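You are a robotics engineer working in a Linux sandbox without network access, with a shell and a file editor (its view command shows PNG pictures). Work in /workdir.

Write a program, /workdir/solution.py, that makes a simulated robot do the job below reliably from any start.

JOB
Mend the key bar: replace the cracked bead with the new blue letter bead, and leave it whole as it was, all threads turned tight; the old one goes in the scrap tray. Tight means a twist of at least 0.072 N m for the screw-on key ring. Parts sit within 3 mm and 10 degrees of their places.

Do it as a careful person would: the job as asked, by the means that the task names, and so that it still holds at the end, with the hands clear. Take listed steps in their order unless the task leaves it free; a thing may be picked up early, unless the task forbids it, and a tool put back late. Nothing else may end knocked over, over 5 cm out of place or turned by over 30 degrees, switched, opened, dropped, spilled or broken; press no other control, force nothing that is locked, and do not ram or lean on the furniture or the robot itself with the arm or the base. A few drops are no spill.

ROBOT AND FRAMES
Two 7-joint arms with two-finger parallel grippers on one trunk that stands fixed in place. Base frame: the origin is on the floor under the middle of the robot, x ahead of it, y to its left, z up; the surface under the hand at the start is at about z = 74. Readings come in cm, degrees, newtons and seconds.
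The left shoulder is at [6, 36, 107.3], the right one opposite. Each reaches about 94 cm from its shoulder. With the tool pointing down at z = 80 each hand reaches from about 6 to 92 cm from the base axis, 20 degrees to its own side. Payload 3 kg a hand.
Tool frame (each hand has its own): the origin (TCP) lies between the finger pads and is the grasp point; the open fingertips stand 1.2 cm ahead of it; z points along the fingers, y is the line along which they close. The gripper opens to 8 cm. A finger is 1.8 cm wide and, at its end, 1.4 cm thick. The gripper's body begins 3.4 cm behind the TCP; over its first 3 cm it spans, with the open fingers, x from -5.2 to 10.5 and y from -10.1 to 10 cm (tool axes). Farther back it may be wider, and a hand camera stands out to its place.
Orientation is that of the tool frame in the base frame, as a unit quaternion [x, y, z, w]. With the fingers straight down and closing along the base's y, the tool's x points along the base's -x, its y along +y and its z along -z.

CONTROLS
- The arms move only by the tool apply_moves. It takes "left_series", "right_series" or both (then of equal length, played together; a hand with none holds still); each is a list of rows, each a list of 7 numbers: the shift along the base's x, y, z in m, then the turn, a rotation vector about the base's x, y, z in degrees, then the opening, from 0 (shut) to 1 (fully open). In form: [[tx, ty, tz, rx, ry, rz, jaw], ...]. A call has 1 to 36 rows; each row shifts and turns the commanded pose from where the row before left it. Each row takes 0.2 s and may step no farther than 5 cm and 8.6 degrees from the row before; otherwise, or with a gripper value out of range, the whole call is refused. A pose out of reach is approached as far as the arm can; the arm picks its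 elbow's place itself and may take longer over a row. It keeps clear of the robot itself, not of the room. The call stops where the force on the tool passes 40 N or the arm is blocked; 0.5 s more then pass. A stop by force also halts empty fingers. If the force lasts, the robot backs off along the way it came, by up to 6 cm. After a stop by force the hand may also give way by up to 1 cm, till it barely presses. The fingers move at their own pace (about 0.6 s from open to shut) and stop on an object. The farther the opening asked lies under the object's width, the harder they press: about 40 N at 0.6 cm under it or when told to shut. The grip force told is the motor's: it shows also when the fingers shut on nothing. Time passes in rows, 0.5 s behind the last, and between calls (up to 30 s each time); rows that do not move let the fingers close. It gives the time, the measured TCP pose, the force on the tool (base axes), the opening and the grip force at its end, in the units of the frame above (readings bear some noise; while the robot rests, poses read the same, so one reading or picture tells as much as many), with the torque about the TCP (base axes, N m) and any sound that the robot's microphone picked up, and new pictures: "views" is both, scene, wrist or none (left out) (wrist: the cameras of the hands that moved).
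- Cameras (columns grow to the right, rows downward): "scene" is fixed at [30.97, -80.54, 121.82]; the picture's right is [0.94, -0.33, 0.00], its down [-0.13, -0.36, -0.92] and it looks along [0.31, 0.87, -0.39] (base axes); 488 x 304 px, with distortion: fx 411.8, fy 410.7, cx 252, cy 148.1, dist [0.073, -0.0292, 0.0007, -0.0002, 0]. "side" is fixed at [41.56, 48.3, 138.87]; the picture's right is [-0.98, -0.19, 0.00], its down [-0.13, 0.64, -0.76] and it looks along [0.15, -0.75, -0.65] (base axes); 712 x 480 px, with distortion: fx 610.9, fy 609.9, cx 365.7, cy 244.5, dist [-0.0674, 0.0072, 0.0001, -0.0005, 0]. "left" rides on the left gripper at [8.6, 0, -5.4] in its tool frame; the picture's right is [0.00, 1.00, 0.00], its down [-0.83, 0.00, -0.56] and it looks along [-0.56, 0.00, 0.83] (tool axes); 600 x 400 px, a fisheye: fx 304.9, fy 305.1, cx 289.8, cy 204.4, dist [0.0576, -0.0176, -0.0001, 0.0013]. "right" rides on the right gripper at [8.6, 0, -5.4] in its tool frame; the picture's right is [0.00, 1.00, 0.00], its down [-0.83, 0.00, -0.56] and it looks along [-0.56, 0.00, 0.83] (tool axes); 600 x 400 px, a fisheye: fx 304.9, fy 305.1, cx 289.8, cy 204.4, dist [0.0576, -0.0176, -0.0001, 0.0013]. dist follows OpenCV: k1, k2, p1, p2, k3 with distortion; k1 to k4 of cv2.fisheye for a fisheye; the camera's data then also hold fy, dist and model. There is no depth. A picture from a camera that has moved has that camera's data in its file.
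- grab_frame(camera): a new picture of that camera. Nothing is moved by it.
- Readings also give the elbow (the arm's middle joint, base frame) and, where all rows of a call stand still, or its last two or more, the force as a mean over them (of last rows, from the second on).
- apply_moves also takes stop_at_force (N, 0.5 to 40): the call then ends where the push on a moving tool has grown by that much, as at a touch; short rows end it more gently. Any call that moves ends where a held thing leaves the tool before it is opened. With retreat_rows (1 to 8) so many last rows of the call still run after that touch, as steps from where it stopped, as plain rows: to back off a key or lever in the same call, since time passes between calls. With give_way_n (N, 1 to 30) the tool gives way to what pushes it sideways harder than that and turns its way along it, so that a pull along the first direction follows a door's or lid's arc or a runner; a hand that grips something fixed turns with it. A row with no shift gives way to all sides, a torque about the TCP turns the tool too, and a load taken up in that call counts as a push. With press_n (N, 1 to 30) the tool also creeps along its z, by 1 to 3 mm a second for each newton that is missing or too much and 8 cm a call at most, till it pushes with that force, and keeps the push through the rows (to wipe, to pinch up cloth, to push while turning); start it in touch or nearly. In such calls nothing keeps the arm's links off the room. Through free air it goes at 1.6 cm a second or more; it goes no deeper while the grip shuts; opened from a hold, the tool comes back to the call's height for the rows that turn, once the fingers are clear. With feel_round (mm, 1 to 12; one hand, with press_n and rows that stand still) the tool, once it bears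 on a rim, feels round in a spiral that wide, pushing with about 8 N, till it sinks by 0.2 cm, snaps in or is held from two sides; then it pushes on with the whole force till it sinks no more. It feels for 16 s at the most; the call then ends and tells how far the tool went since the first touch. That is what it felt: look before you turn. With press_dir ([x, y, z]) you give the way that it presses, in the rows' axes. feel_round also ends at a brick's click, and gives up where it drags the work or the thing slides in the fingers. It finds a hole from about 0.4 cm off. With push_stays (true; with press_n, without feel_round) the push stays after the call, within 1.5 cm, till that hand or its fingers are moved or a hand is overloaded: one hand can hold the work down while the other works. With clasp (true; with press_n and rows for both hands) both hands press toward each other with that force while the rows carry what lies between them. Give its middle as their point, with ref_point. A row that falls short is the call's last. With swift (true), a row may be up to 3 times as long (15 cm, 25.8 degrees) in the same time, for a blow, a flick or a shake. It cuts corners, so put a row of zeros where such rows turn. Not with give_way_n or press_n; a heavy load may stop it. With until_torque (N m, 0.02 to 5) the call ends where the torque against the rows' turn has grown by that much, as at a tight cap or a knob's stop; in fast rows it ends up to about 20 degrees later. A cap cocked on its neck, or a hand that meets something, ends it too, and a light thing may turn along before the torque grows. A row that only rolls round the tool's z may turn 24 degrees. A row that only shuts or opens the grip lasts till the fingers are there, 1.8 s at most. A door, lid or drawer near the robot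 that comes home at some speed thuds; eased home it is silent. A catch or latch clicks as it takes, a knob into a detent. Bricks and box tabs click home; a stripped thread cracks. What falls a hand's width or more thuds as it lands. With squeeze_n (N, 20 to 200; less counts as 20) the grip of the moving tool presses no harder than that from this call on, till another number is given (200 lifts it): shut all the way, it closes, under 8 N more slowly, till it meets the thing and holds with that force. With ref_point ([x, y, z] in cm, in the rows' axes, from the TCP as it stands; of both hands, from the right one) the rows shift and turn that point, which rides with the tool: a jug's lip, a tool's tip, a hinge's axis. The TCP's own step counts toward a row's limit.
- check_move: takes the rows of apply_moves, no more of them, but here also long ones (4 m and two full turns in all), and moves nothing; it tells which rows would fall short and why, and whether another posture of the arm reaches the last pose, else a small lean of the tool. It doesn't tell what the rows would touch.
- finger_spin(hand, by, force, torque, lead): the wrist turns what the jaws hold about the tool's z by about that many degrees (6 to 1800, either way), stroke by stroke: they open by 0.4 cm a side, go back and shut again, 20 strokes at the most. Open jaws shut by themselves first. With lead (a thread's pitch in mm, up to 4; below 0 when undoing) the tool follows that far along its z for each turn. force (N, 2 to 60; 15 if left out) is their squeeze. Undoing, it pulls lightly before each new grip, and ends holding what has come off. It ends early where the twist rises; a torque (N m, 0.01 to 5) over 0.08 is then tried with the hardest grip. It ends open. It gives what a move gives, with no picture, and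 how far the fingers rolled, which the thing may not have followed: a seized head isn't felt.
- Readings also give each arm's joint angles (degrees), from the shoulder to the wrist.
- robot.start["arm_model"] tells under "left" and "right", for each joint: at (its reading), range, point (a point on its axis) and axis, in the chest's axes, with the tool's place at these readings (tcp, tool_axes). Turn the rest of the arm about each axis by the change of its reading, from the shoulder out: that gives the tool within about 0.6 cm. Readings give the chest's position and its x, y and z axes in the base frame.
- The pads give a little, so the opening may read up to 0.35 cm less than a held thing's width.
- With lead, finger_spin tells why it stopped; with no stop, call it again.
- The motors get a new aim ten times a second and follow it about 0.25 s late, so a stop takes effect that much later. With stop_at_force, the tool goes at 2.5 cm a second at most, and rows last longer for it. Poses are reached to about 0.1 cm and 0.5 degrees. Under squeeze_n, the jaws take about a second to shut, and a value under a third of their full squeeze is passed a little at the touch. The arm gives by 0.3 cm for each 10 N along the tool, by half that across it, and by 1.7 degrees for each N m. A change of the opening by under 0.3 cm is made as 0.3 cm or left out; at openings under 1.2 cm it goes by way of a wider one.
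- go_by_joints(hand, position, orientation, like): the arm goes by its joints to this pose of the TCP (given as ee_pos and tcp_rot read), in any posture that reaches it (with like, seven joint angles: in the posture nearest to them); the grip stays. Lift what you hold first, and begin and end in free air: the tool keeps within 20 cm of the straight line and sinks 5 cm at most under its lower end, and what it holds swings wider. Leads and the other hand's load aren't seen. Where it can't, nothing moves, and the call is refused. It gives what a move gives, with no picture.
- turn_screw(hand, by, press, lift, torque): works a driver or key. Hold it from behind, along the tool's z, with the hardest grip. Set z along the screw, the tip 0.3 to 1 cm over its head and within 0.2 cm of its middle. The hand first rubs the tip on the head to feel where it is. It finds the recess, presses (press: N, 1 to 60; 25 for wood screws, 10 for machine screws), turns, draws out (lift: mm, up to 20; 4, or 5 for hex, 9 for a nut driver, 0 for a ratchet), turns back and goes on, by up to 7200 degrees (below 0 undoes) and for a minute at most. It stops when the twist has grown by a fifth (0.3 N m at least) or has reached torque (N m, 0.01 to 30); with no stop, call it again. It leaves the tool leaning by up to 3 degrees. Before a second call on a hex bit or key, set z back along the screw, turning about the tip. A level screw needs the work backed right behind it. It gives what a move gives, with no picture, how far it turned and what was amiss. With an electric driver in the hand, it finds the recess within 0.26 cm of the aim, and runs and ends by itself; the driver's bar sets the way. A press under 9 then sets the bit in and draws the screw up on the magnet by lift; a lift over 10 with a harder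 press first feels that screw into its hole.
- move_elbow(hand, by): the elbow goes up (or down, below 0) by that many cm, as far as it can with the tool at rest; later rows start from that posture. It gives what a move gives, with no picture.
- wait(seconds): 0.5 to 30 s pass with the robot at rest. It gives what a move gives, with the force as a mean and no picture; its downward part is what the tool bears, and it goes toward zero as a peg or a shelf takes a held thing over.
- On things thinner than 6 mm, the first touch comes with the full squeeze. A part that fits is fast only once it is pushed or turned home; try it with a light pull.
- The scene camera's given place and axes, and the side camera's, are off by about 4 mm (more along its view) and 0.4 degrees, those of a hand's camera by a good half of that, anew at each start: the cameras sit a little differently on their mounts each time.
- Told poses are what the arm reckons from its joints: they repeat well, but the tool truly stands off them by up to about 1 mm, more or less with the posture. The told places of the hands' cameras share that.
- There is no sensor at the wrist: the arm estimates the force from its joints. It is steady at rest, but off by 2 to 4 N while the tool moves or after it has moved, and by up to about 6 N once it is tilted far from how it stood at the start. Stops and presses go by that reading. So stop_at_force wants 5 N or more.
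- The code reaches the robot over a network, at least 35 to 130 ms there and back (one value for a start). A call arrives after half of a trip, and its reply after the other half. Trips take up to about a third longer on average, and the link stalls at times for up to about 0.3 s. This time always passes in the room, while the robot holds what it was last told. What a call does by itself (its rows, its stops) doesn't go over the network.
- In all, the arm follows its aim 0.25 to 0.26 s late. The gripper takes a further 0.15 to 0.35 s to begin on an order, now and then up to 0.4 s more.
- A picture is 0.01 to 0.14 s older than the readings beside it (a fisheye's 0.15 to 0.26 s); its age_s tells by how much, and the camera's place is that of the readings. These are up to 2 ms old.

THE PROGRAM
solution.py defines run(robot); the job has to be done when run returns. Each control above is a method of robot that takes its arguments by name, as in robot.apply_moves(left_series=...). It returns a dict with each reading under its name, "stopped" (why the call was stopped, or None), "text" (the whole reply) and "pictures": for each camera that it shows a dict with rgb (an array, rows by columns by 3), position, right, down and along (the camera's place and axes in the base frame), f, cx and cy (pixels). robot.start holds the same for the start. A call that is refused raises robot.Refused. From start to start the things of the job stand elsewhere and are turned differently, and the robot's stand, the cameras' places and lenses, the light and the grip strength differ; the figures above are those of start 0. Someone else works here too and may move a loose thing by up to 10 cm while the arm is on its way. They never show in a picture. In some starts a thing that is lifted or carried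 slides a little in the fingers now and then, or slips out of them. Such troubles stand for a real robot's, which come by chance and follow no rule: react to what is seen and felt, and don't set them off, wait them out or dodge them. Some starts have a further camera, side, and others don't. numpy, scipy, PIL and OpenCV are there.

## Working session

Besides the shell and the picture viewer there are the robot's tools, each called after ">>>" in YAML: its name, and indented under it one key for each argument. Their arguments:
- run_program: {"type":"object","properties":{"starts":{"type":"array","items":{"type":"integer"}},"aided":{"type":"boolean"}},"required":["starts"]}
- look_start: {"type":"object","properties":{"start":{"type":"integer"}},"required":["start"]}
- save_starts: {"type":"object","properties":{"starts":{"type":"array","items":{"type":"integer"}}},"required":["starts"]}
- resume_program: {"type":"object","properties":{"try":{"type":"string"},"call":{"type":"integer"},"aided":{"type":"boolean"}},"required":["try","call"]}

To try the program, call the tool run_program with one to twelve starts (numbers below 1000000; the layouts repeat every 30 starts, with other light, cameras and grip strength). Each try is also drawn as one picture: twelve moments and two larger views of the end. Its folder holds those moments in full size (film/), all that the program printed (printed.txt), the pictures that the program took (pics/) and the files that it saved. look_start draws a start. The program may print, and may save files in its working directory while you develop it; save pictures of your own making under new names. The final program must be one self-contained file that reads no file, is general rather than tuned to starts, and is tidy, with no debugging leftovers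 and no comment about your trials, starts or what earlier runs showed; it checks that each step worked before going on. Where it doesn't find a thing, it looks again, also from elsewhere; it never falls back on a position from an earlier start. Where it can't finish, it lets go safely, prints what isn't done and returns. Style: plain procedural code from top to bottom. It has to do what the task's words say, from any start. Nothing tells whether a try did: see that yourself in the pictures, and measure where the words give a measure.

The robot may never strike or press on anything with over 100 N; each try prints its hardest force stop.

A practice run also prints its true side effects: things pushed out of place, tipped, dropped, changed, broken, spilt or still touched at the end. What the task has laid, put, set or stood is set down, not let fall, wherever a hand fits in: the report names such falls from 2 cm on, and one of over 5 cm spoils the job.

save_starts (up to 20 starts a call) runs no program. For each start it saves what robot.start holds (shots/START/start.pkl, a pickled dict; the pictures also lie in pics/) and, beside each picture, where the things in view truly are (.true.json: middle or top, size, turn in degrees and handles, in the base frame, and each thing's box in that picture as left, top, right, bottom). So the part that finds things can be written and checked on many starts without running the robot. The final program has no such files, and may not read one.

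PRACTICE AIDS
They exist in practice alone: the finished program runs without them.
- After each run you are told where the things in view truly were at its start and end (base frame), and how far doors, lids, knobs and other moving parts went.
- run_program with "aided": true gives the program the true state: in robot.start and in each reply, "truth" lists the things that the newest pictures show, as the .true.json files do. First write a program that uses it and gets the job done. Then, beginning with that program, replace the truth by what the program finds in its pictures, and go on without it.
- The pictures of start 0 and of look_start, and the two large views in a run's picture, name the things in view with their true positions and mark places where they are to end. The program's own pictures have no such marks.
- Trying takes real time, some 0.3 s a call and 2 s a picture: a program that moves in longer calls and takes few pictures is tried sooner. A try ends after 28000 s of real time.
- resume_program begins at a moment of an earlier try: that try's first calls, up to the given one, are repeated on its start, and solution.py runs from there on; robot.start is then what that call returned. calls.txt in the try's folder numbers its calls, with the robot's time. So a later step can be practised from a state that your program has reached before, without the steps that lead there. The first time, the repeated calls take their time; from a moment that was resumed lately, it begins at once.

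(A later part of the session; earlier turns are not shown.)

>>> run_program:
  starts: [460,461,462,463,464,465,466,467,468,469,470,471]

```text
start 460: the program ran to its end; ended at 781 s after 541 calls; force stops 0; side effects: none; picture: runs/074_start460/film.png
truly, at the start (base frame, cm): flower bead middle [63.5, -6.5, 77.6], turned -90.0 degrees; letter bead middle [63.5, -6.5, 78.8], turned -90.0 degrees; letter bead middle [63.5, -6.5, 80.2], turned -90.0 degrees; letter bead middle [63.5, -6.5, 81.6], turned -90.0 degrees; letter bead middle [58.5, -12.2, 74.7], turned -167.0 degrees; letter bead middle [63.5, -6.5, 84.4], turned -90.0 degrees; star bead middle [63.6, -6.5, 85.5], turned -90.0 degrees; screw-on key ring middle [63.5, -6.6, 88.0], turned -90.0 degrees; cracked bead middle [63.5, -6.5, 83.0], turned -90.0 degrees; scrap tray top [61.5, 13.5, 74.4], turned -90.0 degrees; scrap tray middle [61.5, 13.5, 75.1], turned -90.0 degrees; spare bead middle [60.5, -28.8, 75.6], turned -86.0 degrees; felt bead board middle [60.5, -26.5, 74.5], turned -90.0 degrees; capsule cup middle [50.5, -44.0, 75.3], turned -90.0 degrees; spare bead middle [60.5, -19.6, 75.6], turned -89.0 degrees; capsule cup middle [60.0, -44.0, 75.3], turned -90.0 degrees
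truly, at the end (base frame, cm): flower bead middle [63.5, -6.5, 77.6], turned -90.0 degrees; letter bead middle [63.5, -6.5, 78.8], turned -90.0 degrees; letter bead middle [63.5, -6.5, 80.2], turned -90.0 degrees; letter bead middle [63.5, -6.5, 81.6], turned -91.0 degrees; letter bead middle [63.5, -6.6, 83.0], turned -90.0 degrees; letter bead middle [63.5, -6.5, 84.4], turned -90.0 degrees; star bead middle [63.7, -6.5, 85.5], turned -88.0 degrees; screw-on key ring middle [63.5, -6.6, 88.0], turned -86.0 degrees; cracked bead middle [61.3, 13.4, 75.1], turned 179.0 degrees; scrap tray top [61.5, 13.5, 74.4], turned -90.0 degrees; capsule cup middle [50.5, -44.0, 75.3], turned -90.0 degrees; capsule cup middle [49.5, -52.5, 75.3], turned -90.0 degrees; spare bead middle [60.5, -28.8, 75.6], turned -86.0 degrees; capsule cup middle [60.0, -44.0, 75.3], turned -90.0 degrees; felt bead board middle [60.5, -26.5, 74.5], turned -90.0 degrees; capsule cup middle [59.0, -52.5, 75.3], turned -90.0 degrees
The key bar is mended.

start 461: the program ran to its end; ended at 793 s after 504 calls; force stops 0; side effects: none; picture: runs/074_start461/film.png
truly, at the start (base frame, cm): flower bead middle [73.5, -6.5, 77.6], turned -90.0 degrees; letter bead middle [73.5, -6.5, 78.8], turned -90.0 degrees; letter bead middle [73.5, -6.5, 80.2], turned -90.0 degrees; letter bead middle [73.5, -6.5, 81.6], turned -90.0 degrees; letter bead middle [87.1, -0.8, 74.7], turned -139.0 degrees; letter bead middle [73.5, -6.5, 84.4], turned -90.0 degrees; star bead middle [73.6, -6.5, 85.5], turned -90.0 degrees; screw-on key ring middle [73.5, -6.6, 88.0], turned -90.0 degrees; cracked bead middle [73.5, -6.5, 83.0], turned -90.0 degrees; scrap tray top [71.5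, 13.5, 74.4], turned -90.0 degrees; scrap tray middle [71.5, 13.5, 75.1], turned -90.0 degrees; spare bead middle [70.5, -28.8, 75.6], turned -86.0 degrees; capsule cup middle [60.5, -44.0, 75.3], turned -90.0 degrees; spare bead middle [70.5, -19.6, 75.6], turned -89.0 degrees; felt bead board middle [70.5, -26.5, 74.5], turned -90.0 degrees; capsule cup middle [70.0, -44.0, 75.3], turned -90.0 degrees
truly, at the end (base frame, cm): bead bar middle [73.5, -6.5, 81.0], turned -90.0 degrees; flower bead middle [73.5, -6.5, 77.6], turned -90.0 degrees; letter bead middle [73.5, -6.5, 78.8], turned -90.0 degrees; letter bead middle [73.5, -6.5, 80.2], turned -90.0 degrees; letter bead middle [73.5, -6.5, 81.6], turned -90.0 degrees; letter bead middle [73.5, -6.6, 83.0], turned 0.0 degrees; letter bead middle [73.5, -6.6, 84.4], turned -90.0 degrees; star bead middle [73.6, -6.6, 85.5], turned -91.0 degrees; screw-on key ring middle [73.5, -6.6, 88.0], turned -90.0 degrees; cracked bead middle [71.2, 13.6, 75.1], turned 179.0 degrees; scrap tray top [71.5, 13.5, 74.4], turned -90.0 degrees; capsule cup middle [60.5, -44.0, 75.3], turned -90.0 degrees; capsule cup middle [59.5, -52.5, 75.3], turned -90.0 degrees
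The key bar is mended.

start 462: the program ran to its end; ended at 667 s after 433 calls; force stops 0; side effects: none; picture: runs/074_start462/film.png
truly, at the start (base frame, cm): bead bar middle [63.5, -16.5, 81.0], turned -90.0 degrees; flower bead middle [63.5, -16.5, 77.6], turned -90.0 degrees; letter bead middle [63.5, -16.5, 78.8], turned -90.0 degrees; letter bead middle [63.5, -16.5, 80.2], turned -90.0 degrees; letter bead middle [63.5, -16.5, 81.6], turned -90.0 degrees; letter bead middle [71.6, -17.7, 74.7], turned 71.0 degrees; letter bead middle [63.5, -16.5, 84.4], turned -90.0 degrees; star bead middle [63.6, -16.5, 85.5], turned -90.0 degrees; screw-on key ring middle [63.5, -16.6, 88.0], turned -90.0 degrees; cracked bead middle [63.5, -16.5, 83.0], turned -90.0 degrees; scrap tray top [61.5, 3.5, 74.4], turned -90.0 degrees; spare bead middle [60.5, -29.6, 75.6], turned -89.0 degrees; spare bead middle [60.5, -38.8, 75.6], turned -86.0 degrees; felt bead board middle [60.5, -36.5, 74.5], turned -90.0 degrees; scrap tray middle [61.5, 3.5, 75.1], turned -90.0 degrees; capsule cup middle [50.5, -54.0, 75.3], turned -90.0 degrees
truly, at the end (base frame, cm): bead bar middle [63.5, -16.6, 81.0], turned -89.0 degrees; flower bead middle [63.5, -16.5, 77.6], turned -90.0 degrees; letter bead middle [63.5, -16.5, 78.8], turned -90.0 degrees; letter bead middle [63.5, -16.6, 80.2], turned -90.0 degrees; letter bead middle [63.5, -16.6, 81.6], turned -90.0 degrees; letter bead middle [63.6, -16.5, 83.0], turned 0.0 degrees; letter bead middle [63.6, -16.5, 84.4], turned -90.0 degrees; star bead middle [63.6, -16.5, 85.5], turned -89.0 degrees; screw-on key ring middle [63.5, -16.6, 88.0], turned -95.0 degrees; cracked bead middle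 [61.5, 3.4, 75.1], turned 179.0 degrees; scrap tray top [61.5, 3.5, 74.4], turned -90.0 degrees; spare bead middle [60.5, -38.8, 75.6], turned -86.0 degrees; spare bead middle [60.5, -29.6, 75.6], turned -89.0 degrees; felt bead board middle [60.5, -36.5, 74.5], turned -90.0 degrees; capsule cup middle [50.5, -54.0, 75.3], turned -90.0 degrees; capsule cup middle [60.0, -54.0, 75.3], turned -90.0 degrees
The key bar is mended.

start 463: the program ran to its end; ended at 683 s after 440 calls; force stops 0; side effects: none; picture: runs/074_start463/film.png
truly, at the start (base frame, cm): bead bar middle [73.5, -1.5, 81.0], turned -90.0 degrees; flower bead middle [73.5, -1.5, 77.6], turned -90.0 degrees; letter bead middle [73.5, -1.5, 78.8], turned -90.0 degrees; letter bead middle [73.5, -1.5, 80.2], turned -90.0 degrees; letter bead middle [73.5, -1.5, 81.6], turned -90.0 degrees; letter bead middle [64.6, -8.2, 74.7], turned 110.0 degrees; letter bead middle [73.5, -1.5, 84.4], turned -90.0 degrees; star bead middle [73.6, -1.5, 85.5], turned -90.0 degrees; screw-on key ring middle [73.5, -1.6, 88.0], turned -90.0 degrees; cracked bead middle [73.5, -1.5, 83.0], turned -90.0 degrees; scrap tray top [71.5, 18.5, 74.4], turned -90.0 degrees; capsule cup middle [60.5, -39.0, 75.3], turned -90.0 degrees; spare bead middle [70.5, -23.8, 75.6], turned -86.0 degrees; felt bead board middle [70.5, -21.5, 74.5], turned -90.0 degrees; spare bead middle [70.5, -14.6, 75.6], turned -89.0 degrees; capsule cup middle [70.0, -39.0, 75.3], turned -90.0 degrees
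truly, at the end (base frame, cm): bead bar middle [73.5, -1.6, 81.0], turned -89.0 degrees; flower bead middle [73.6, -1.5, 77.6], turned -91.0 degrees; letter bead middle [73.6, -1.6, 78.8], turned -91.0 degrees; letter bead middle [73.6, -1.6, 80.2], turned -91.0 degrees; letter bead middle [73.6, -1.6, 81.6], turned -91.0 degrees; letter bead middle [73.6, -1.6, 83.0], turned 180.0 degrees; letter bead middle [73.6, -1.6, 84.4], turned -90.0 degrees; star bead middle [73.7, -1.6, 85.5], turned -93.0 degrees; screw-on key ring middle [73.5, -1.6, 88.0], turned -89.0 degrees; cracked bead middle [71.6, 18.5, 75.1], turned -151.0 degrees; scrap tray top [71.5, 18.5, 74.4], turned -90.0 degrees; capsule cup middle [60.5, -39.0, 75.3], turned -90.0 degrees; capsule cup middle [59.5, -47.5, 75.3], turned -90.0 degrees; capsule cup middle [70.0, -39.0, 75.3], turned -90.0 degrees
The key bar is mended.

start 464: the program ran to its end; ended at 783 s after 534 calls; force stops 0; side effects: none; picture: runs/074_start464/film.png
truly, at the start (base frame, cm): flower bead middle [73.5, -1.5, 77.6], turned -90.0 degrees; letter bead middle [73.5, -1.5, 78.8], turned -90.0 degrees; letter bead middle [73.5, -1.5, 80.2], turned -90.0 degrees; letter bead middle [73.5, -1.5, 81.6], turned -90.0 degrees; letter bead middle [83.3, 3.5, 74.7], turned -137.0 degrees; letter bead middle [73.5, -1.5, 84.4], turned -90.0 degrees; star bead middle [73.6, -1.5, 85.5], turned -90.0 degrees; screw-on key ring middle [73.5, -1.6, 88.0], turned -90.0 degrees; cracked bead middle [73.5, -1.5, 83.0], turned -90.0 degrees; scrap tray top [71.5, 18.5, 74.4], turned -90.0 degrees; spare bead middle [70.5, -23.8, 75.6], turned -86.0 degrees; felt bead board middle [70.5, -21.5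, 74.5], turned -90.0 degrees; spare bead middle [70.5, -14.6, 75.6], turned -89.0 degrees; capsule cup middle [60.5, -39.0, 75.3], turned -90.0 degrees; capsule cup middle [70.0, -39.0, 75.3], turned -90.0 degrees; capsule cup middle [59.5, -47.5, 75.3], turned -90.0 degrees
truly, at the end (base frame, cm): bead bar middle [73.5, -1.5, 81.0], turned -90.0 degrees; flower bead middle [73.5, -1.5, 77.6], turned -90.0 degrees; letter bead middle [73.5, -1.5, 78.8], turned -90.0 degrees; letter bead middle [73.5, -1.5, 80.2], turned -90.0 degrees; letter bead middle [73.5, -1.5, 81.6], turned -90.0 degrees; letter bead middle [73.5, -1.5, 83.0], turned 0.0 degrees; letter bead middle [73.5, -1.5, 84.4], turned -90.0 degrees; star bead middle [73.6, -1.5, 85.5], turned -87.0 degrees; screw-on key ring middle [73.5, -1.5, 88.0], turned -88.0 degrees; cracked bead middle [70.1, 18.4, 75.1], turned 105.0 degrees; scrap tray top [71.5, 18.5, 74.4], turned -90.0 degrees; capsule cup middle [60.5, -39.0, 75.3], turned -90.0 degrees; capsule cup middle [59.5, -47.5, 75.3], turned -90.0 degrees; capsule cup middle [70.0, -39.0, 75.3], turned -90.0 degrees
The key bar is mended.

start 465: the program ran to its end; ended at 710 s after 479 calls; force stops 0; side effects: none; picture: runs/074_start465/film.png
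truly, at the start (base frame, cm): bead bar middle [63.5, -16.5, 81.0], turned -90.0 degrees; flower bead middle [63.5, -16.5, 77.6], turned -90.0 degrees; letter bead middle [63.5, -16.5, 78.8], turned -90.0 degrees; letter bead middle [63.5, -16.5, 80.2], turned -90.0 degrees; letter bead middle [63.5, -16.5, 81.6], turned -90.0 degrees; letter bead middle [59.7, -30.9, 75.6], turned -159.0 degrees; letter bead middle [63.5, -16.5, 84.4], turned -90.0 degrees; star bead middle [63.6, -16.5, 85.5], turned -90.0 degrees; screw-on key ring middle [63.5, -16.6, 88.0], turned -90.0 degrees; cracked bead middle [63.5, -16.5, 83.0], turned -90.0 degrees; scrap tray top [61.5, 3.5, 74.4], turned -90.0 degrees; spare bead middle [56.8, -33.1, 75.6], turned -89.0 degrees; spare bead middle [56.7, -42.3, 75.6], turned -86.0 degrees; felt bead board middle [56.7, -40.0, 74.5], turned -90.0 degrees; capsule cup middle [50.5, -54.0, 75.3], turned -90.0 degrees; capsule cup middle [60.0, -54.0, 75.3], turned -90.0 degrees
truly, at the end (base frame, cm): bead bar middle [63.5, -16.5, 81.0], turned -89.0 degrees; flower bead middle [63.4, -16.6, 77.6], turned -88.0 degrees; letter bead middle [63.4, -16.6, 78.8], turned -87.0 degrees; letter bead middle [63.4, -16.6, 80.2], turned -87.0 degrees; letter bead middle [63.4, -16.6, 81.6], turned -87.0 degrees; letter bead middle [63.5, -16.5, 83.0], turned -90.0 degrees; letter bead middle [63.4, -16.5, 84.4], turned -90.0 degrees; star bead middle [63.7, -16.5, 85.5], turned -86.0 degrees; screw-on key ring middle [63.5, -16.6, 88.0], turned -90.0 degrees; cracked bead middle [61.5, 3.6, 75.1], turned -180.0 degrees; scrap tray top [61.5, 3.5, 74.4], turned -90.0 degrees; spare bead middle [56.8, -33.1, 75.6], turned -89.0 degrees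; spare bead middle [56.7, -42.3, 75.6], turned -86.0 degrees; felt bead board middle [56.7, -40.0, 74.5], turned -90.0 degrees; capsule cup middle [50.5, -54.0, 75.3], turned -90.0 degrees; capsule cup middle [60.0, -54.0, 75.3], turned -90.0 degrees
The key bar is mended.

start 466: the program ran to its end; ended at 736 s after 476 calls; force stops 0; side effects: none; picture: runs/074_start466/film.png
truly, at the start (base frame, cm): flower bead middle [68.5, -6.5, 77.6], turned -90.0 degrees; letter bead middle [68.5, -6.5, 78.8], turned -90.0 degrees; letter bead middle [68.5, -6.5, 80.2], turned -90.0 degrees; letter bead middle [68.5, -6.5, 81.6], turned -90.0 degrees; letter bead middle [73.7, -4.0, 74.7], turned 67.0 degrees; letter bead middle [68.5, -6.5, 84.4], turned -90.0 degrees; star bead middle [68.6, -6.5, 85.5], turned -90.0 degrees; screw-on key ring middle [68.5, -6.6, 88.0], turned -90.0 degrees; cracked bead middle [68.5, -6.5, 83.0], turned -90.0 degrees; scrap tray top [66.5, 13.5, 74.4], turned -90.0 degrees; scrap tray middle [66.5, 13.5, 75.1], turned -90.0 degrees; spare bead middle [65.5, -28.8, 75.6], turned -86.0 degrees; spare bead middle [65.5, -19.6, 75.6], turned -89.0 degrees; felt bead board middle [65.5, -26.5, 74.5], turned -90.0 degrees; capsule cup middle [55.5, -44.0, 75.3], turned -90.0 degrees; capsule cup middle [65.0, -44.0, 75.3], turned -90.0 degrees
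truly, at the end (base frame, cm): flower bead middle [68.5, -6.6, 77.6], turned -90.0 degrees; letter bead middle [68.5, -6.6, 78.8], turned -90.0 degrees; letter bead middle [68.5, -6.6, 80.2], turned -90.0 degrees; letter bead middle [68.5, -6.6, 81.6], turned -90.0 degrees; letter bead middle [68.5, -6.6, 83.0], turned -1.0 degrees; letter bead middle [68.5, -6.6, 84.4], turned -90.0 degrees; star bead middle [68.6, -6.6, 85.5], turned -88.0 degrees; screw-on key ring middle [68.5, -6.6, 88.0], turned -91.0 degrees; cracked bead middle [66.3, 13.4, 75.1], turned 180.0 degrees; scrap tray top [66.5, 13.5, 74.4], turned -90.0 degrees; capsule cup middle [55.5, -44.0, 75.3], turned -90.0 degrees; capsule cup middle [54.5, -52.5, 75.3], turned -90.0 degrees; spare bead middle [65.5, -28.8, 75.6], turned -86.0 degrees; capsule cup middle [65.0, -44.0, 75.3], turned -90.0 degrees; felt bead board middle [65.5, -26.5, 74.5], turned -90.0 degrees; capsule cup middle [64.0, -52.5, 75.3], turned -90.0 degrees
The key bar is mended.

start 467: the program ran to its end; ended at 680 s after 460 calls; force stops 0; side effects: none; picture: runs/074_start467/film.png
truly, at the start (base frame, cm): bead bar middle [58.5, -11.5, 81.0], turned -90.0 degrees; flower bead middle [58.5, -11.5, 77.6], turned -90.0 degrees; letter bead middle [58.5, -11.5, 78.8], turned -90.0 degrees; letter bead middle [58.5, -11.5, 80.2], turned -90.0 degrees; letter bead middle [58.5, -11.5, 81.6], turned -90.0 degrees; letter bead middle [58.1, -18.7, 74.7], turned 171.0 degrees; letter bead middle [58.5, -11.5, 84.4], turned -90.0 degrees; star bead middle [58.6, -11.5, 85.5], turned -90.0 degrees; screw-on key ring middle [58.5, -11.6, 88.0], turned -90.0 degrees; cracked bead middle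 [58.5, -11.5, 83.0], turned -90.0 degrees; scrap tray top [56.5, 8.5, 74.4], turned -90.0 degrees; suede tassel middle [99.9, 30.0, 104.5], turned -86.0 degrees; spare bead middle [55.5, -24.6, 75.6], turned -89.0 degrees; spare bead middle [55.5, -33.8, 75.6], turned -86.0 degrees; felt bead board middle [55.5, -31.5, 74.5], turned -90.0 degrees; scrap tray middle [56.5, 8.5, 75.1], turned -90.0 degrees
truly, at the end (base frame, cm): bead bar middle [58.5, -11.6, 81.0], turned -91.0 degrees; flower bead middle [58.5, -11.6, 77.6], turned -90.0 degrees; letter bead middle [58.5, -11.6, 78.8], turned -90.0 degrees; letter bead middle [58.5, -11.6, 80.2], turned -90.0 degrees; letter bead middle [58.5, -11.6, 81.6], turned -90.0 degrees; letter bead middle [58.5, -11.6, 83.0], turned 90.0 degrees; letter bead middle [58.5, -11.6, 84.4], turned -90.0 degrees; star bead middle [58.4, -11.5, 85.5], turned -130.0 degrees; screw-on key ring middle [58.5, -11.6, 88.0], turned -90.0 degrees; cracked bead middle [56.4, 8.6, 75.1], turned -180.0 degrees; scrap tray top [56.5, 8.5, 74.4], turned -90.0 degrees; spare bead middle [55.5, -33.8, 75.6], turned -86.0 degrees; capsule cup middle [45.5, -49.0, 75.3], turned -90.0 degrees; felt bead board middle [55.5, -31.5, 74.5], turned -90.0 degrees; spare bead middle [55.5, -24.6, 75.6], turned -89.0 degrees; capsule cup middle [55.0, -49.0, 75.3], turned -90.0 degrees
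The key bar is mended.

start 468: the program ran to its end; ended at 671 s after 423 calls; force stops 0; side effects: none; picture: runs/074_start468/film.png
truly, at the start (base frame, cm): bead bar middle [73.5, -1.5, 81.0], turned -90.0 degrees; flower bead middle [73.5, -1.5, 77.6], turned -90.0 degrees; letter bead middle [73.5, -1.5, 78.8], turned -90.0 degrees; letter bead middle [73.5, -1.5, 80.2], turned -90.0 degrees; letter bead middle [73.5, -1.5, 81.6], turned -90.0 degrees; letter bead middle [63.5, -3.1, 74.7], turned -93.0 degrees; letter bead middle [73.5, -1.5, 84.4], turned -90.0 degrees; star bead middle [73.6, -1.5, 85.5], turned -90.0 degrees; screw-on key ring middle [73.5, -1.6, 88.0], turned -90.0 degrees; cracked bead middle [73.5, -1.5, 83.0], turned -90.0 degrees; scrap tray top [71.5, 18.5, 74.4], turned -90.0 degrees; spare bead middle [70.5, -23.8, 75.6], turned -86.0 degrees; scrap tray middle [71.5, 18.5, 75.1], turned -90.0 degrees; capsule cup middle [60.5, -39.0, 75.3], turned -90.0 degrees; spare bead middle [70.5, -14.6, 75.6], turned -89.0 degrees; felt bead board middle [70.5, -21.5, 74.5], turned -90.0 degrees
truly, at the end (base frame, cm): bead bar middle [73.5, -1.5, 81.0], turned -89.0 degrees; flower bead middle [73.5, -1.5, 77.6], turned -90.0 degrees; letter bead middle [73.5, -1.5, 78.8], turned -90.0 degrees; letter bead middle [73.5, -1.5, 80.2], turned -90.0 degrees; letter bead middle [73.5, -1.5, 81.6], turned -90.0 degrees; letter bead middle [73.5, -1.5, 83.0], turned 0.0 degrees; letter bead middle [73.5, -1.5, 84.4], turned -90.0 degrees; star bead middle [73.6, -1.5, 85.5], turned -91.0 degrees; screw-on key ring middle [73.5, -1.5, 88.0], turned -91.0 degrees; cracked bead middle [71.4, 18.6, 75.1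], turned -149.0 degrees; scrap tray top [71.5, 18.5, 74.4], turned -90.0 degrees; capsule cup middle [60.5, -39.0, 75.3], turned -90.0 degrees; capsule cup middle [59.5, -47.5, 75.3], turned -90.0 degrees; capsule cup middle [70.0, -39.0, 75.3], turned -90.0 degrees
The key bar is mended.

start 469: the program ran to its end; ended at 660 s after 422 calls; force stops 0; side effects: none; picture: runs/074_start469/film.png
truly, at the start (base frame, cm): bead bar middle [63.5, -6.5, 81.0], turned -90.0 degrees; flower bead middle [63.5, -6.5, 77.6], turned -90.0 degrees; letter bead middle [63.5, -6.5, 78.8], turned -90.0 degrees; letter bead middle [63.5, -6.5, 80.2], turned -90.0 degrees; letter bead middle [63.5, -6.5, 81.6], turned -90.0 degrees; letter bead middle [50.4, -34.0, 75.6], turned 150.0 degrees; letter bead middle [63.5, -6.5, 84.4], turned -90.0 degrees; star bead middle [63.6, -6.5, 85.5], turned -90.0 degrees; screw-on key ring middle [63.5, -6.6, 88.0], turned -90.0 degrees; cracked bead middle [63.5, -6.5, 83.0], turned -90.0 degrees; scrap tray top [61.5, 13.5, 74.4], turned -90.0 degrees; spare bead middle [51.9, -21.1, 75.6], turned -93.0 degrees; spare bead middle [51.3, -30.3, 75.6], turned -90.0 degrees; felt bead board middle [51.4, -28.0, 74.5], turned -94.0 degrees; scrap tray middle [61.5, 13.5, 75.1], turned -90.0 degrees; capsule cup middle [50.5, -44.0, 75.3], turned -90.0 degrees
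truly, at the end (base frame, cm): bead bar middle [63.5, -6.6, 81.0], turned -90.0 degrees; flower bead middle [63.5, -6.6, 77.6], turned -90.0 degrees; letter bead middle [63.5, -6.6, 78.8], turned -90.0 degrees; letter bead middle [63.5, -6.6, 80.2], turned -90.0 degrees; letter bead middle [63.5, -6.6, 81.6], turned -90.0 degrees; letter bead middle [63.5, -6.6, 83.0], turned 180.0 degrees; letter bead middle [63.5, -6.6, 84.4], turned -90.0 degrees; star bead middle [63.7, -6.6, 85.5], turned -90.0 degrees; screw-on key ring middle [63.5, -6.6, 88.0], turned -101.0 degrees; cracked bead middle [61.4, 13.4, 75.1], turned 180.0 degrees; scrap tray top [61.5, 13.5, 74.4], turned -90.0 degrees; spare bead middle [51.3, -30.3, 75.6], turned -90.0 degrees; capsule cup middle [50.5, -44.0, 75.3], turned -90.0 degrees; felt bead board middle [51.4, -28.0, 74.5], turned -94.0 degrees; spare bead middle [51.9, -21.1, 75.6], turned -93.0 degrees; capsule cup middle [49.5, -52.5, 75.3], turned -90.0 degrees
The key bar is mended.

start 470: the program ran to its end; ended at 665 s after 444 calls; force stops 0; side effects: none; picture: runs/074_start470/film.png
truly, at the start (base frame, cm): bead bar middle [73.5, -11.5, 81.0], turned -90.0 degrees; flower bead middle [73.5, -11.5, 77.6], turned -90.0 degrees; letter bead middle [73.5, -11.5, 78.8], turned -90.0 degrees; letter bead middle [73.5, -11.5, 80.2], turned -90.0 degrees; letter bead middle [73.5, -11.5, 81.6], turned -90.0 degrees; letter bead middle [66.5, -13.5, 74.7], turned -115.0 degrees; letter bead middle [73.5, -11.5, 84.4], turned -90.0 degrees; star bead middle [73.6, -11.5, 85.5], turned -90.0 degrees; screw-on key ring middle [73.5, -11.6, 88.0], turned -90.0 degrees; cracked bead middle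 [73.5, -11.5, 83.0], turned -90.0 degrees; scrap tray top [71.5, 8.5, 74.4], turned -90.0 degrees; spare bead middle [70.5, -33.8, 75.6], turned -86.0 degrees; felt bead board middle [70.5, -31.5, 74.5], turned -90.0 degrees; spare bead middle [70.5, -24.6, 75.6], turned -89.0 degrees; capsule cup middle [60.5, -49.0, 75.3], turned -90.0 degrees; capsule cup middle [70.0, -49.0, 75.3], turned -90.0 degrees
truly, at the end (base frame, cm): bead bar middle [73.5, -11.6, 81.0], turned -90.0 degrees; flower bead middle [73.5, -11.6, 77.6], turned -91.0 degrees; letter bead middle [73.5, -11.6, 78.8], turned -91.0 degrees; letter bead middle [73.5, -11.6, 80.2], turned -91.0 degrees; letter bead middle [73.5, -11.6, 81.6], turned -91.0 degrees; letter bead middle [73.6, -11.6, 83.0], turned 0.0 degrees; letter bead middle [73.6, -11.6, 84.4], turned 0.0 degrees; star bead middle [73.7, -11.6, 85.5], turned -92.0 degrees; screw-on key ring middle [73.5, -11.6, 88.0], turned -92.0 degrees; cracked bead middle [71.4, 8.3, 75.1], turned 180.0 degrees; scrap tray top [71.5, 8.5, 74.4], turned -90.0 degrees; capsule cup middle [60.5, -49.0, 75.3], turned -90.0 degrees; capsule cup middle [59.5, -57.5, 75.3], turned -90.0 degrees; spare bead middle [70.5, -33.8, 75.6], turned -86.0 degrees
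The key bar is mended.

start 471: the program ran to its end; ended at 656 s after 432 calls; force stops 0; side effects: none; picture: runs/074_start471/film.png
truly, at the start (base frame, cm): bead bar middle [63.5, -6.5, 81.0], turned -90.0 degrees; flower bead middle [63.5, -6.5, 77.6], turned -90.0 degrees; letter bead middle [63.5, -6.5, 78.8], turned -90.0 degrees; letter bead middle [63.5, -6.5, 80.2], turned -90.0 degrees; letter bead middle [63.5, -6.5, 81.6], turned -90.0 degrees; letter bead middle [70.9, 1.5, 74.7], turned 103.0 degrees; letter bead middle [63.5, -6.5, 84.4], turned -90.0 degrees; star bead middle [63.6, -6.5, 85.5], turned -90.0 degrees; screw-on key ring middle [63.5, -6.6, 88.0], turned -90.0 degrees; cracked bead middle [63.5, -6.5, 83.0], turned -90.0 degrees; scrap tray top [61.5, 13.5, 74.4], turned -90.0 degrees; spare bead middle [60.5, -28.8, 75.6], turned -86.0 degrees; felt bead board middle [60.5, -26.5, 74.5], turned -90.0 degrees; spare bead middle [60.5, -19.6, 75.6], turned -89.0 degrees; capsule cup middle [50.5, -44.0, 75.3], turned -90.0 degrees; capsule cup middle [60.0, -44.0, 75.3], turned -90.0 degrees
truly, at the end (base frame, cm): bead bar middle [63.5, -6.5, 81.0], turned -91.0 degrees; flower bead middle [63.5, -6.5, 77.6], turned -91.0 degrees; letter bead middle [63.5, -6.5, 78.8], turned -91.0 degrees; letter bead middle [63.5, -6.5, 80.2], turned -91.0 degrees; letter bead middle [63.5, -6.5, 81.6], turned -91.0 degrees; letter bead middle [63.5, -6.5, 83.0], turned 179.0 degrees; letter bead middle [63.5, -6.5, 84.4], turned -91.0 degrees; star bead middle [63.7, -6.5, 85.5], turned -90.0 degrees; screw-on key ring middle [63.5, -6.6, 88.0], turned -91.0 degrees; cracked bead middle [61.4, 13.5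, 75.1], turned 180.0 degrees; scrap tray top [61.5, 13.5, 74.4], turned -90.0 degrees; capsule cup middle [50.5, -44.0, 75.3], turned -90.0 degrees; capsule cup middle [49.5, -52.5, 75.3], turned -90.0 degrees; spare bead middle [60.5, -28.8, 75.6], turned -86.0 degrees; capsule cup middle [60.0, -44.0, 75.3], turned -90.0 degrees; felt bead board middle [60.5, -26.5, 74.5], turned -90.0 degrees
The key bar is mended.
```

```bash
cd /workdir; md5sum solution.py final_candidate_3.py; ls runs | tail -30; for d in runs/073_* runs/074_*; do echo $d $(grep -c ' wait' $d/calls.txt) $(wc -l < $d/calls.txt); done
```

```text
090be695268e64f1a8a519f257c13bab  solution.py
090be695268e64f1a8a519f257c13bab  final_candidate_3.py
070_start446
070_start447
071_start417
071_start438
071_start443
072_start443
073_start448
073_start449
073_start450
073_start451
073_start452
073_start453
073_start454
073_start455
073_start456
073_start457
073_start458
073_start459
074_start460
074_start461
074_start462
074_start463
074_start464
074_start465
074_start466
074_start467
074_start468
074_start469
074_start470
074_start471
runs/073_start448 0 434
runs/073_start449 0 490
runs/073_start450 0 459
runs/073_start451 0 432
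runs/073_start452 0 419
runs/073_start453 0 493
runs/073_start454 0 451
runs/073_start455 0 451
runs/073_start456 0 525
runs/073_start457 0 430
runs/073_start458 0 417
runs/073_start459 0 434
runs/074_start460 2 541
runs/074_start461 1 504
runs/074_start462 0 433
runs/074_start463 1 440
runs/074_start464 1 534
runs/074_start465 0 479
runs/074_start466 0 476
runs/074_start467 1 460
runs/074_start468 0 423
runs/074_start469 0 422
runs/074_start470 0 444
runs/074_start471 0 432
```

```bash
cd /workdir; cat dev/f_job.py; python3 dev/endsheet.py 074
```

```text
# ---------------------------------------------------------------- the bar

def find_things():
    """Finds the bar, the card behind it, the tray and the new bead, before anything is taken apart."""
    views = []
    for shift in (0, 14, -14):
        views += overview(0, shift)
        stars = sightings(views, 'star over red', SEAT['star'] + 0.4)
        rods = [ring for ring in sightings(views, 'ring', SEAT['ring'] + 1.3)
                if any(apart(ring, star) < 2.2 for star in stars)]
        if not rods:
            continue
        state.update(rod=rods[0], views=views)
        state['card'] = find_card(views)
        state['tray'] = find_tray(views, state['rod'] + (0, 3), 32)
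        beads = [bead for bead in sightings(views, 'new', TABLE + 1.1)
                 if before_card(bead) > -0.5 and apart(bead, rods[0]) < 48]
        note('things', rods, state['card'], beads, everything=1)  #DEV
        if beads and state['tray'] is not None:
            beads.sort(key=lambda bead: apart(bead, rods[0]) < 6)
            state['loose']['new'] = np.array([*beads[0], TABLE, 90])
            state['others'] = [place for kind in ('ring', 'star', 'red') for place in sightings(views, kind, TABLE + 1.3)
                               if apart(place, beads[0]) > 2 and apart(place, rods[0]) > 6]
            return
    raise RuntimeError('the bar, the tray or the new bead is not to be seen')


def on_bar(kind):
    """The pose of this part if it is the top one on the bar, else None. Notes how it looked at first."""
    go(gap=OPEN[kind])
    pics = look_round(state['rod'], OVER_RING if kind == 'ring' else OVER_ROD, 90)
    guess = (*state['rod'], SEAT[kind], state['home'].get(kind, 90))
    misfit, pose = fit(pics, kind, guess, (0.9, 0.4, 0.2) if kind == 'ring' else (0.4, 0.15))
    if misfit > 4.5 or abs(pose[2] - SEAT[kind]) > 0.7:
        return None
    if kind == 'ring':
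        state['rod'] = pose[:2]
        centre_on(pics, pose[2] + 0.3, pose[2] + 0.9, 1.45)
        state['stack'] = np.array([lower_cubes(pics), star_under(pics, pose)])
        state['home'].setdefault('stack', state['stack'])
        note('stack', state['stack'])  #DEV
    else:
        centre_on(pics, SEAT[kind] + 1.7, ROD_TOP - 0.1, 0.32)
    if kind not in state['home']:
        state['home'][kind] = pose[3]
        if kind in CUBES:
            state['letter']['red' if kind == 'red' else 'new'] = learn_letter(pics, pose)
    return pose


def grip_on_bar(kind, yaw, z):
    """Comes down round the top part on the bar and shuts the jaws. Tells whether they hold it; if not they open."""
    xy = state['rod'] - square_hold(kind)[1] * heading(yaw + 90)
    go(xy=xy, yaw=yaw, gap=OPEN[kind])
    settle(xy)
    if lower(z):
        go(gap=0)
    note('gripped', kind, reading('finger_gap'), reading('grip_force'), tcp(), held=kind)  #DEV
    if not holds(kind):
        go(gap=OPEN[kind])
    return holds(kind)


def regrip_cap(z):
    """Shuts the jaws on the ring's cap, pads along the hoop; looks anew if need be. Tells whether they hold it."""
    go(gap=0)
    for _ in range(3):
        if holds('ring'):
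            break
        ring = on_bar('ring')
        if ring is not None:
            grip_on_bar('ring', ring[3], z)
    return holds('ring')


def bar_follows():
    """Lifts the gripped ring a little, in two steps, and tells whether the beads rose with it. If so, sets the bar back.

    A bar that merely springs upright seems to rise a bit, so the second step is judged against the first."""
    across, heights, start = np.arange(-0.55, 0.56, 0.05), np.arange(SEAT['new'] - 2.5, SEAT['red'] + 0.2, 0.05), aim()[2]
    before, enough = side_view(look(), across, heights, 0.7)[0], 0.42
    for lift in (0.6, 1.2):
        go(z=start + lift, step=0.2)
        if not holds('ring'):
            return False
        pic = look()
        risen = min(np.arange(-0.1, lift + 0.3, 0.05),
                    key=lambda up: np.abs(side_view(pic, across, heights + up, 0.7)[0] - before).mean())
        note('lift test', round(risen, 2), lift, reading('finger_gap'), held='ring')  #DEV
        if risen > enough:
            lower(start, step=0.2)
            return True
        enough = risen + 0.22
    return False


def unscrew_ring():
    """Undoes the gripped ring by half turns till it lifts off the bar or is lost."""
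    for _ in range(20):
        state['undone'] = min(state['undone'] + (180 - aim()[3]) / 360 * PITCH, THREAD_START - SEAT['ring'])
        go(yaw=180)
        if state['undone'] > 0.7 * (THREAD_START - SEAT['ring']) and not bar_follows():
            note('off after', _ * 180)  #DEV
            return
        go(gap=OPEN['ring'])
        go(z=SEAT['ring'] + GRIP_HEIGHT['ring'] + state['undone'])
        go(yaw=0)
        if not regrip_cap(aim()[2]):
            return
    raise RuntimeError('the key ring does not come off')


def take_off(kind):
    """Takes the top part off the bar and puts it down: the cracked bead in the tray, any other on the table."""
    for _ in range(6):
        pose = on_bar(kind)
        if pose is None and kind in state['loose']:
            locate(kind)
            return
        z = SEAT[kind] + GRIP_HEIGHT[kind] + state['undone'] * (kind == 'ring')
        if pose is None or not grip_on_bar(kind, pose[3], z):
            continue
        state['loose'][kind], state['stack top'] = np.array([*state['rod'], TABLE, 90]), SEAT[kind]
        if kind == 'ring':
            unscrew_ring()
        if holds(kind):
            state['held'] = kind
            go(z=OVER_ROD, step=0.7)
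            if lay_in_tray() if kind == 'cracked' else park(kind):
                return
    raise RuntimeError(f'the {NAME[kind]} could not be taken off the bar')


def aims_at_rod(kind, yaw):
    """Brings the held part over the rod, again and again a little aside; yields the part's offset in the jaws."""
    travel(state['rod'], LOW, yaw)
    aside, z = square_hold(kind)[1] + jaw_middle(), ROD_TOP + GRIP_HEIGHT[kind] + 1.0
    for along, across in SEARCH:
        if not carries(kind) or not holds(kind):
            return
        target = state['rod'] + along * heading(yaw) + (across - aside) * heading(yaw + 90)
        go(z=max(aim()[2], z))
        go(xy=target, z=z, yaw=yaw)
        settle(target)
        note('aim', kind, along, across, tcp(), held=kind)  #DEV
        yield aside


def straighten(kind):
    """Tells whether the bead sits on the bar, and turns it back if it is twisted."""
    for attempt in range(3):
        pose = on_bar(kind)
        if pose is None:
            return False
        if abs(pose[3] - state['home'][kind]) < 4.5 and pose[2] < SEAT[kind] + 0.35:
            break
        if attempt < 2 and grip_on_bar(kind, pose[3], pose[2] + GRIP_HEIGHT[kind]):
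            go(z=aim()[2] + 0.2)
            go(yaw=state['home'][kind])
            lower(SEAT[kind] + GRIP_HEIGHT[kind], step=0.15)
    return True


def thread_bead(kind):
    """Puts a bead on the rod, down on the one below and turned as it was."""
    entry, seat = ROD_TOP + GRIP_HEIGHT[kind], SEAT[kind] + GRIP_HEIGHT[kind]
    for _ in range(6):
        fetch(kind)
        for _ in aims_at_rod(kind, state['home'][kind]):
            lower(entry - 0.6, step=0.15)
            note('entry', round(tcp()[2] - entry, 2), reading('wrist_force'), held=kind)  #DEV
            if tcp()[2] < entry - 0.45 and carries(kind):
                if lower(seat + 0.7):
                    lower(seat, step=0.15)
                note('seat', round(tcp()[2] - seat, 2), reading('wrist_force'), held=kind)  #DEV
                let_lie(kind)
                break
        if carries(kind):
            park(kind)
        elif apart(state['loose'][kind], state['rod']) < 5 and straighten(kind):
            del state['loose'][kind]
            state['stack top'] = SEAT[kind] + 1.4
            return
    raise RuntimeError(f'the {NAME[kind]} could not be threaded')


def start_thread():
    """Sets the held ring on the rod and turns it with a light push. Tells whether the thread has caught."""
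    first = nearest(state['home']['ring'] + TIGHTENING_TURN, 180, 110)
    last = max(first - 180, bearing(state['rod']) - 95)
    for aside in aims_at_rod('ring', first):
        lower(THREAD_START + GRIP_HEIGHT['ring'] - 0.3, step=0.1)
        note('entry', round(tcp()[2] - ROD_TOP - GRIP_HEIGHT['ring'], 2), reading('wrist_force'), held='ring')  #DEV
        go(z=tcp()[2] - 0.15)
        go(xy=aim()[:2] + aside * (heading(first + 90) - heading(last + 90)), z=aim()[2] - PITCH / 2, yaw=last)
        note('turned', round(tcp()[2] - ROD_TOP - GRIP_HEIGHT['ring'], 2), reading('wrist_force'), held='ring')  #DEV
        go(z=tcp()[2])
        if not holds('ring') or bar_follows() or not holds('ring'):
            state['held'] = None
            return True
    return False


def tighten_ring():
    """Screws the ring down by half turns till the twist has twice in a row reached its measure. Tells whether it did."""
    hand, firm, z = state['hand'], 0, SEAT['ring'] + GRIP_HEIGHT['ring'] + 0.1
    for _ in range(30):
        if aim()[3] < 25:
            go(gap=OPEN['ring'])
            go(xy=state['rod'], z=z, lean=0)
            go(yaw=aim()[3] + 180)
        if not regrip_cap(z):
            return False
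        reply = state['robot'].finger_spin(hand=hand, by=max(min(aim()[3], 180), 6), force=30, torque=TIGHT,
                                           lead=10 * PITCH)
        state['readings'].update(reply)
        take_aim_from_readings()
        state['gap'][hand] = reading('finger_gap')
        note('spin', aim(), reply['stopped'], reply['text'].split('\n')[-3:], held='ring')  #DEV
        firm = firm + 1 if 'twist' in (reply['stopped'] or '') else 0
        if firm == 2:
            return True
    return False


def ring_is_home():
    """Tells whether the tight ring sits down on the beads. If it is short of its old heading, turns it on."""
    for tries_left in (2, 1, 0):
        ring = on_bar('ring')
        if ring is None or ring[2] > SEAT['ring'] + 0.3:
            return False
        short = (ring[3] - state['home']['ring'] + SOCKET_PLAY) % 180
        if not tries_left or not 5 < short < 55:
            return True
        if grip_on_bar('ring', ring[3], SEAT['ring'] + GRIP_HEIGHT['ring'] + 0.1):
            go(yaw=ring[3] - short - 2)
            note('turned on', round(short), held='ring')  #DEV


def screw_ring_on():
    for _ in range(5):
        fetch('ring')
        if start_thread() and tighten_ring() and ring_is_home():
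            del state['loose']['ring']
            return
        if not park('ring'):
            take_off('ring')
    raise RuntimeError('the key ring does not turn tight')


def pinch(kind, z, yaws):
    """Grips the beads at height z from the side, at the first of these yaws, and turns them to each of the others.

    Tells whether they lay flat on the pads."""
    def beside(yaw, back=0.0):
        return pose_for(np.array([*(state['rod'] - back * heading(yaw)), z]), yaw, -60, square_hold(kind) - 0.35 * UP)

    for turns in (np.array(yaws), np.array(yaws) - PERIOD[kind]):
        outside, way = beside(turns[0], 4), [beside(yaw) for yaw in turns]
        if all(within_reach(pose) and arm_agrees(pose) for pose in (beside(min(turns)), beside(max(turns)), outside)):
            go(xy=outside[:2], yaw=outside[3], lean=outside[4], gap=4.5)
            if lower(outside[2], step=1.0) and not follow(way[:1], 1.0):
                go(gap=0)
                yaws_now('shut')  #DEV
                follow(way)
                yaws_now('step')  #DEV
            square = holds(kind)
            note('pinch', kind, *turns[[0, -1]], reading('finger_gap'))  #DEV
            go(gap=4.5)
            go(xy=beside(aim()[3], 4)[:2], step=1.0)
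            rise()
            return square
    return False


def square_up():
    """The beads spin freely, and the ring may have jolted them: turns them back in line. Tells whether they are.

    The shutting jaws turn the two upper cubes alone, to where the lower ones stand. A slow turn takes those along,
    and the bar within its play, so it goes to both ends of that play and then to the middle.
    The star takes all the others part of the way along, so it is turned too far."""
    middle, start = state['home']['stack'][0], state['stack'][0] - state['home']['stack'][0]
    for tries_left in (5, 4, 3, 2, 1, 0):
        square = pinch('red', SEAT['red'], middle + np.array([start, -SOCKET_PLAY, SOCKET_PLAY, 0]))
        if on_bar('ring') is None:
            return False
        cubes, star = state['stack'] - state['home']['stack']
        star, start = nearest(star, PERIOD['star'], 0), 1.3 * cubes
        if abs(cubes) < 5 and abs(star) < 6 or not tries_left:
            return square and max(abs(cubes), abs(star)) < 10
        if abs(cubes) < 5:
            start = -math.copysign(2.5 * SOCKET_PLAY, star)
            pinch('star', SEAT['star'] + 0.4, middle + np.array([star, 0.8 * start]))


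# ---------------------------------------------------------------- the job

def begin(robot):
    start = robot.start
    state.update(robot=robot, readings=dict(start), aim={}, turn={}, gap={}, lens={}, shoulder={}, roll_range={},
                 loose={}, home={}, letter={}, stood=set(), held=None, undone=0.0)
    state['stack top'] = ROD_TOP
    for hand in ('right', 'left'):
        arm = start['arm_model'][hand]
        state['hand'], state['gap'][hand] = hand, 8.0
        state['shoulder'][hand] = np.add(arm['point'][1], start['chest position'])
        state['roll_range'][hand] = arm['range'][6]
        take_aim_from_readings()


def mend(todo):
    """Does the steps in order and strikes each off the list when it is done."""
    rest()
    state['hand'] = 'right'
    find_things()
    for kind in ('ring', 'star', 'red', 'cracked'):
        take_off(kind)
    todo.pop(0)
    see_to_scrap()
    todo.pop(0)
    beads = ('new', 'red', 'star')
    state['home'].update(dict.fromkeys(beads, np.median([state['home'][kind] for kind in ('cracked', 'red', 'star')])))
    centre_on(look_round(state['rod'], OVER_ROD, 90), SEAT['new'] + 2.0, ROD_TOP - 0.1, 0.32)
    for kind in beads:
        thread_bead(kind)
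        todo.pop(0)
    screw_ring_on()
    todo.pop(0)
    if square_up():
        todo.pop(0)


def let_go():
    """Puts down whatever is held and takes the hand away."""
    if state['held']:
        park(state['held'])
    go(gap=max(state['gap'][state['hand']], OPEN['ring']))
    rest()


def run(robot):
    todo = ['take the cracked bead off', 'lay it in the scrap tray', 'thread the new bead', 'put the red bead back',
            'put the star bead back', 'screw the key ring on tight', 'turn the beads in line']
    begin(robot)
    try:
        mend(todo)
    except Exception as trouble:
        import traceback; note(traceback.format_exc())  #DEV
        print(f'Stopped: {trouble}.')
    try:
        let_go()
    except Exception as trouble:
        print(f'The hand is not clear: {trouble}.')
    print('Not done: ' + '; '.join(todo) + '.' if todo else 'The key bar is mended.')
```

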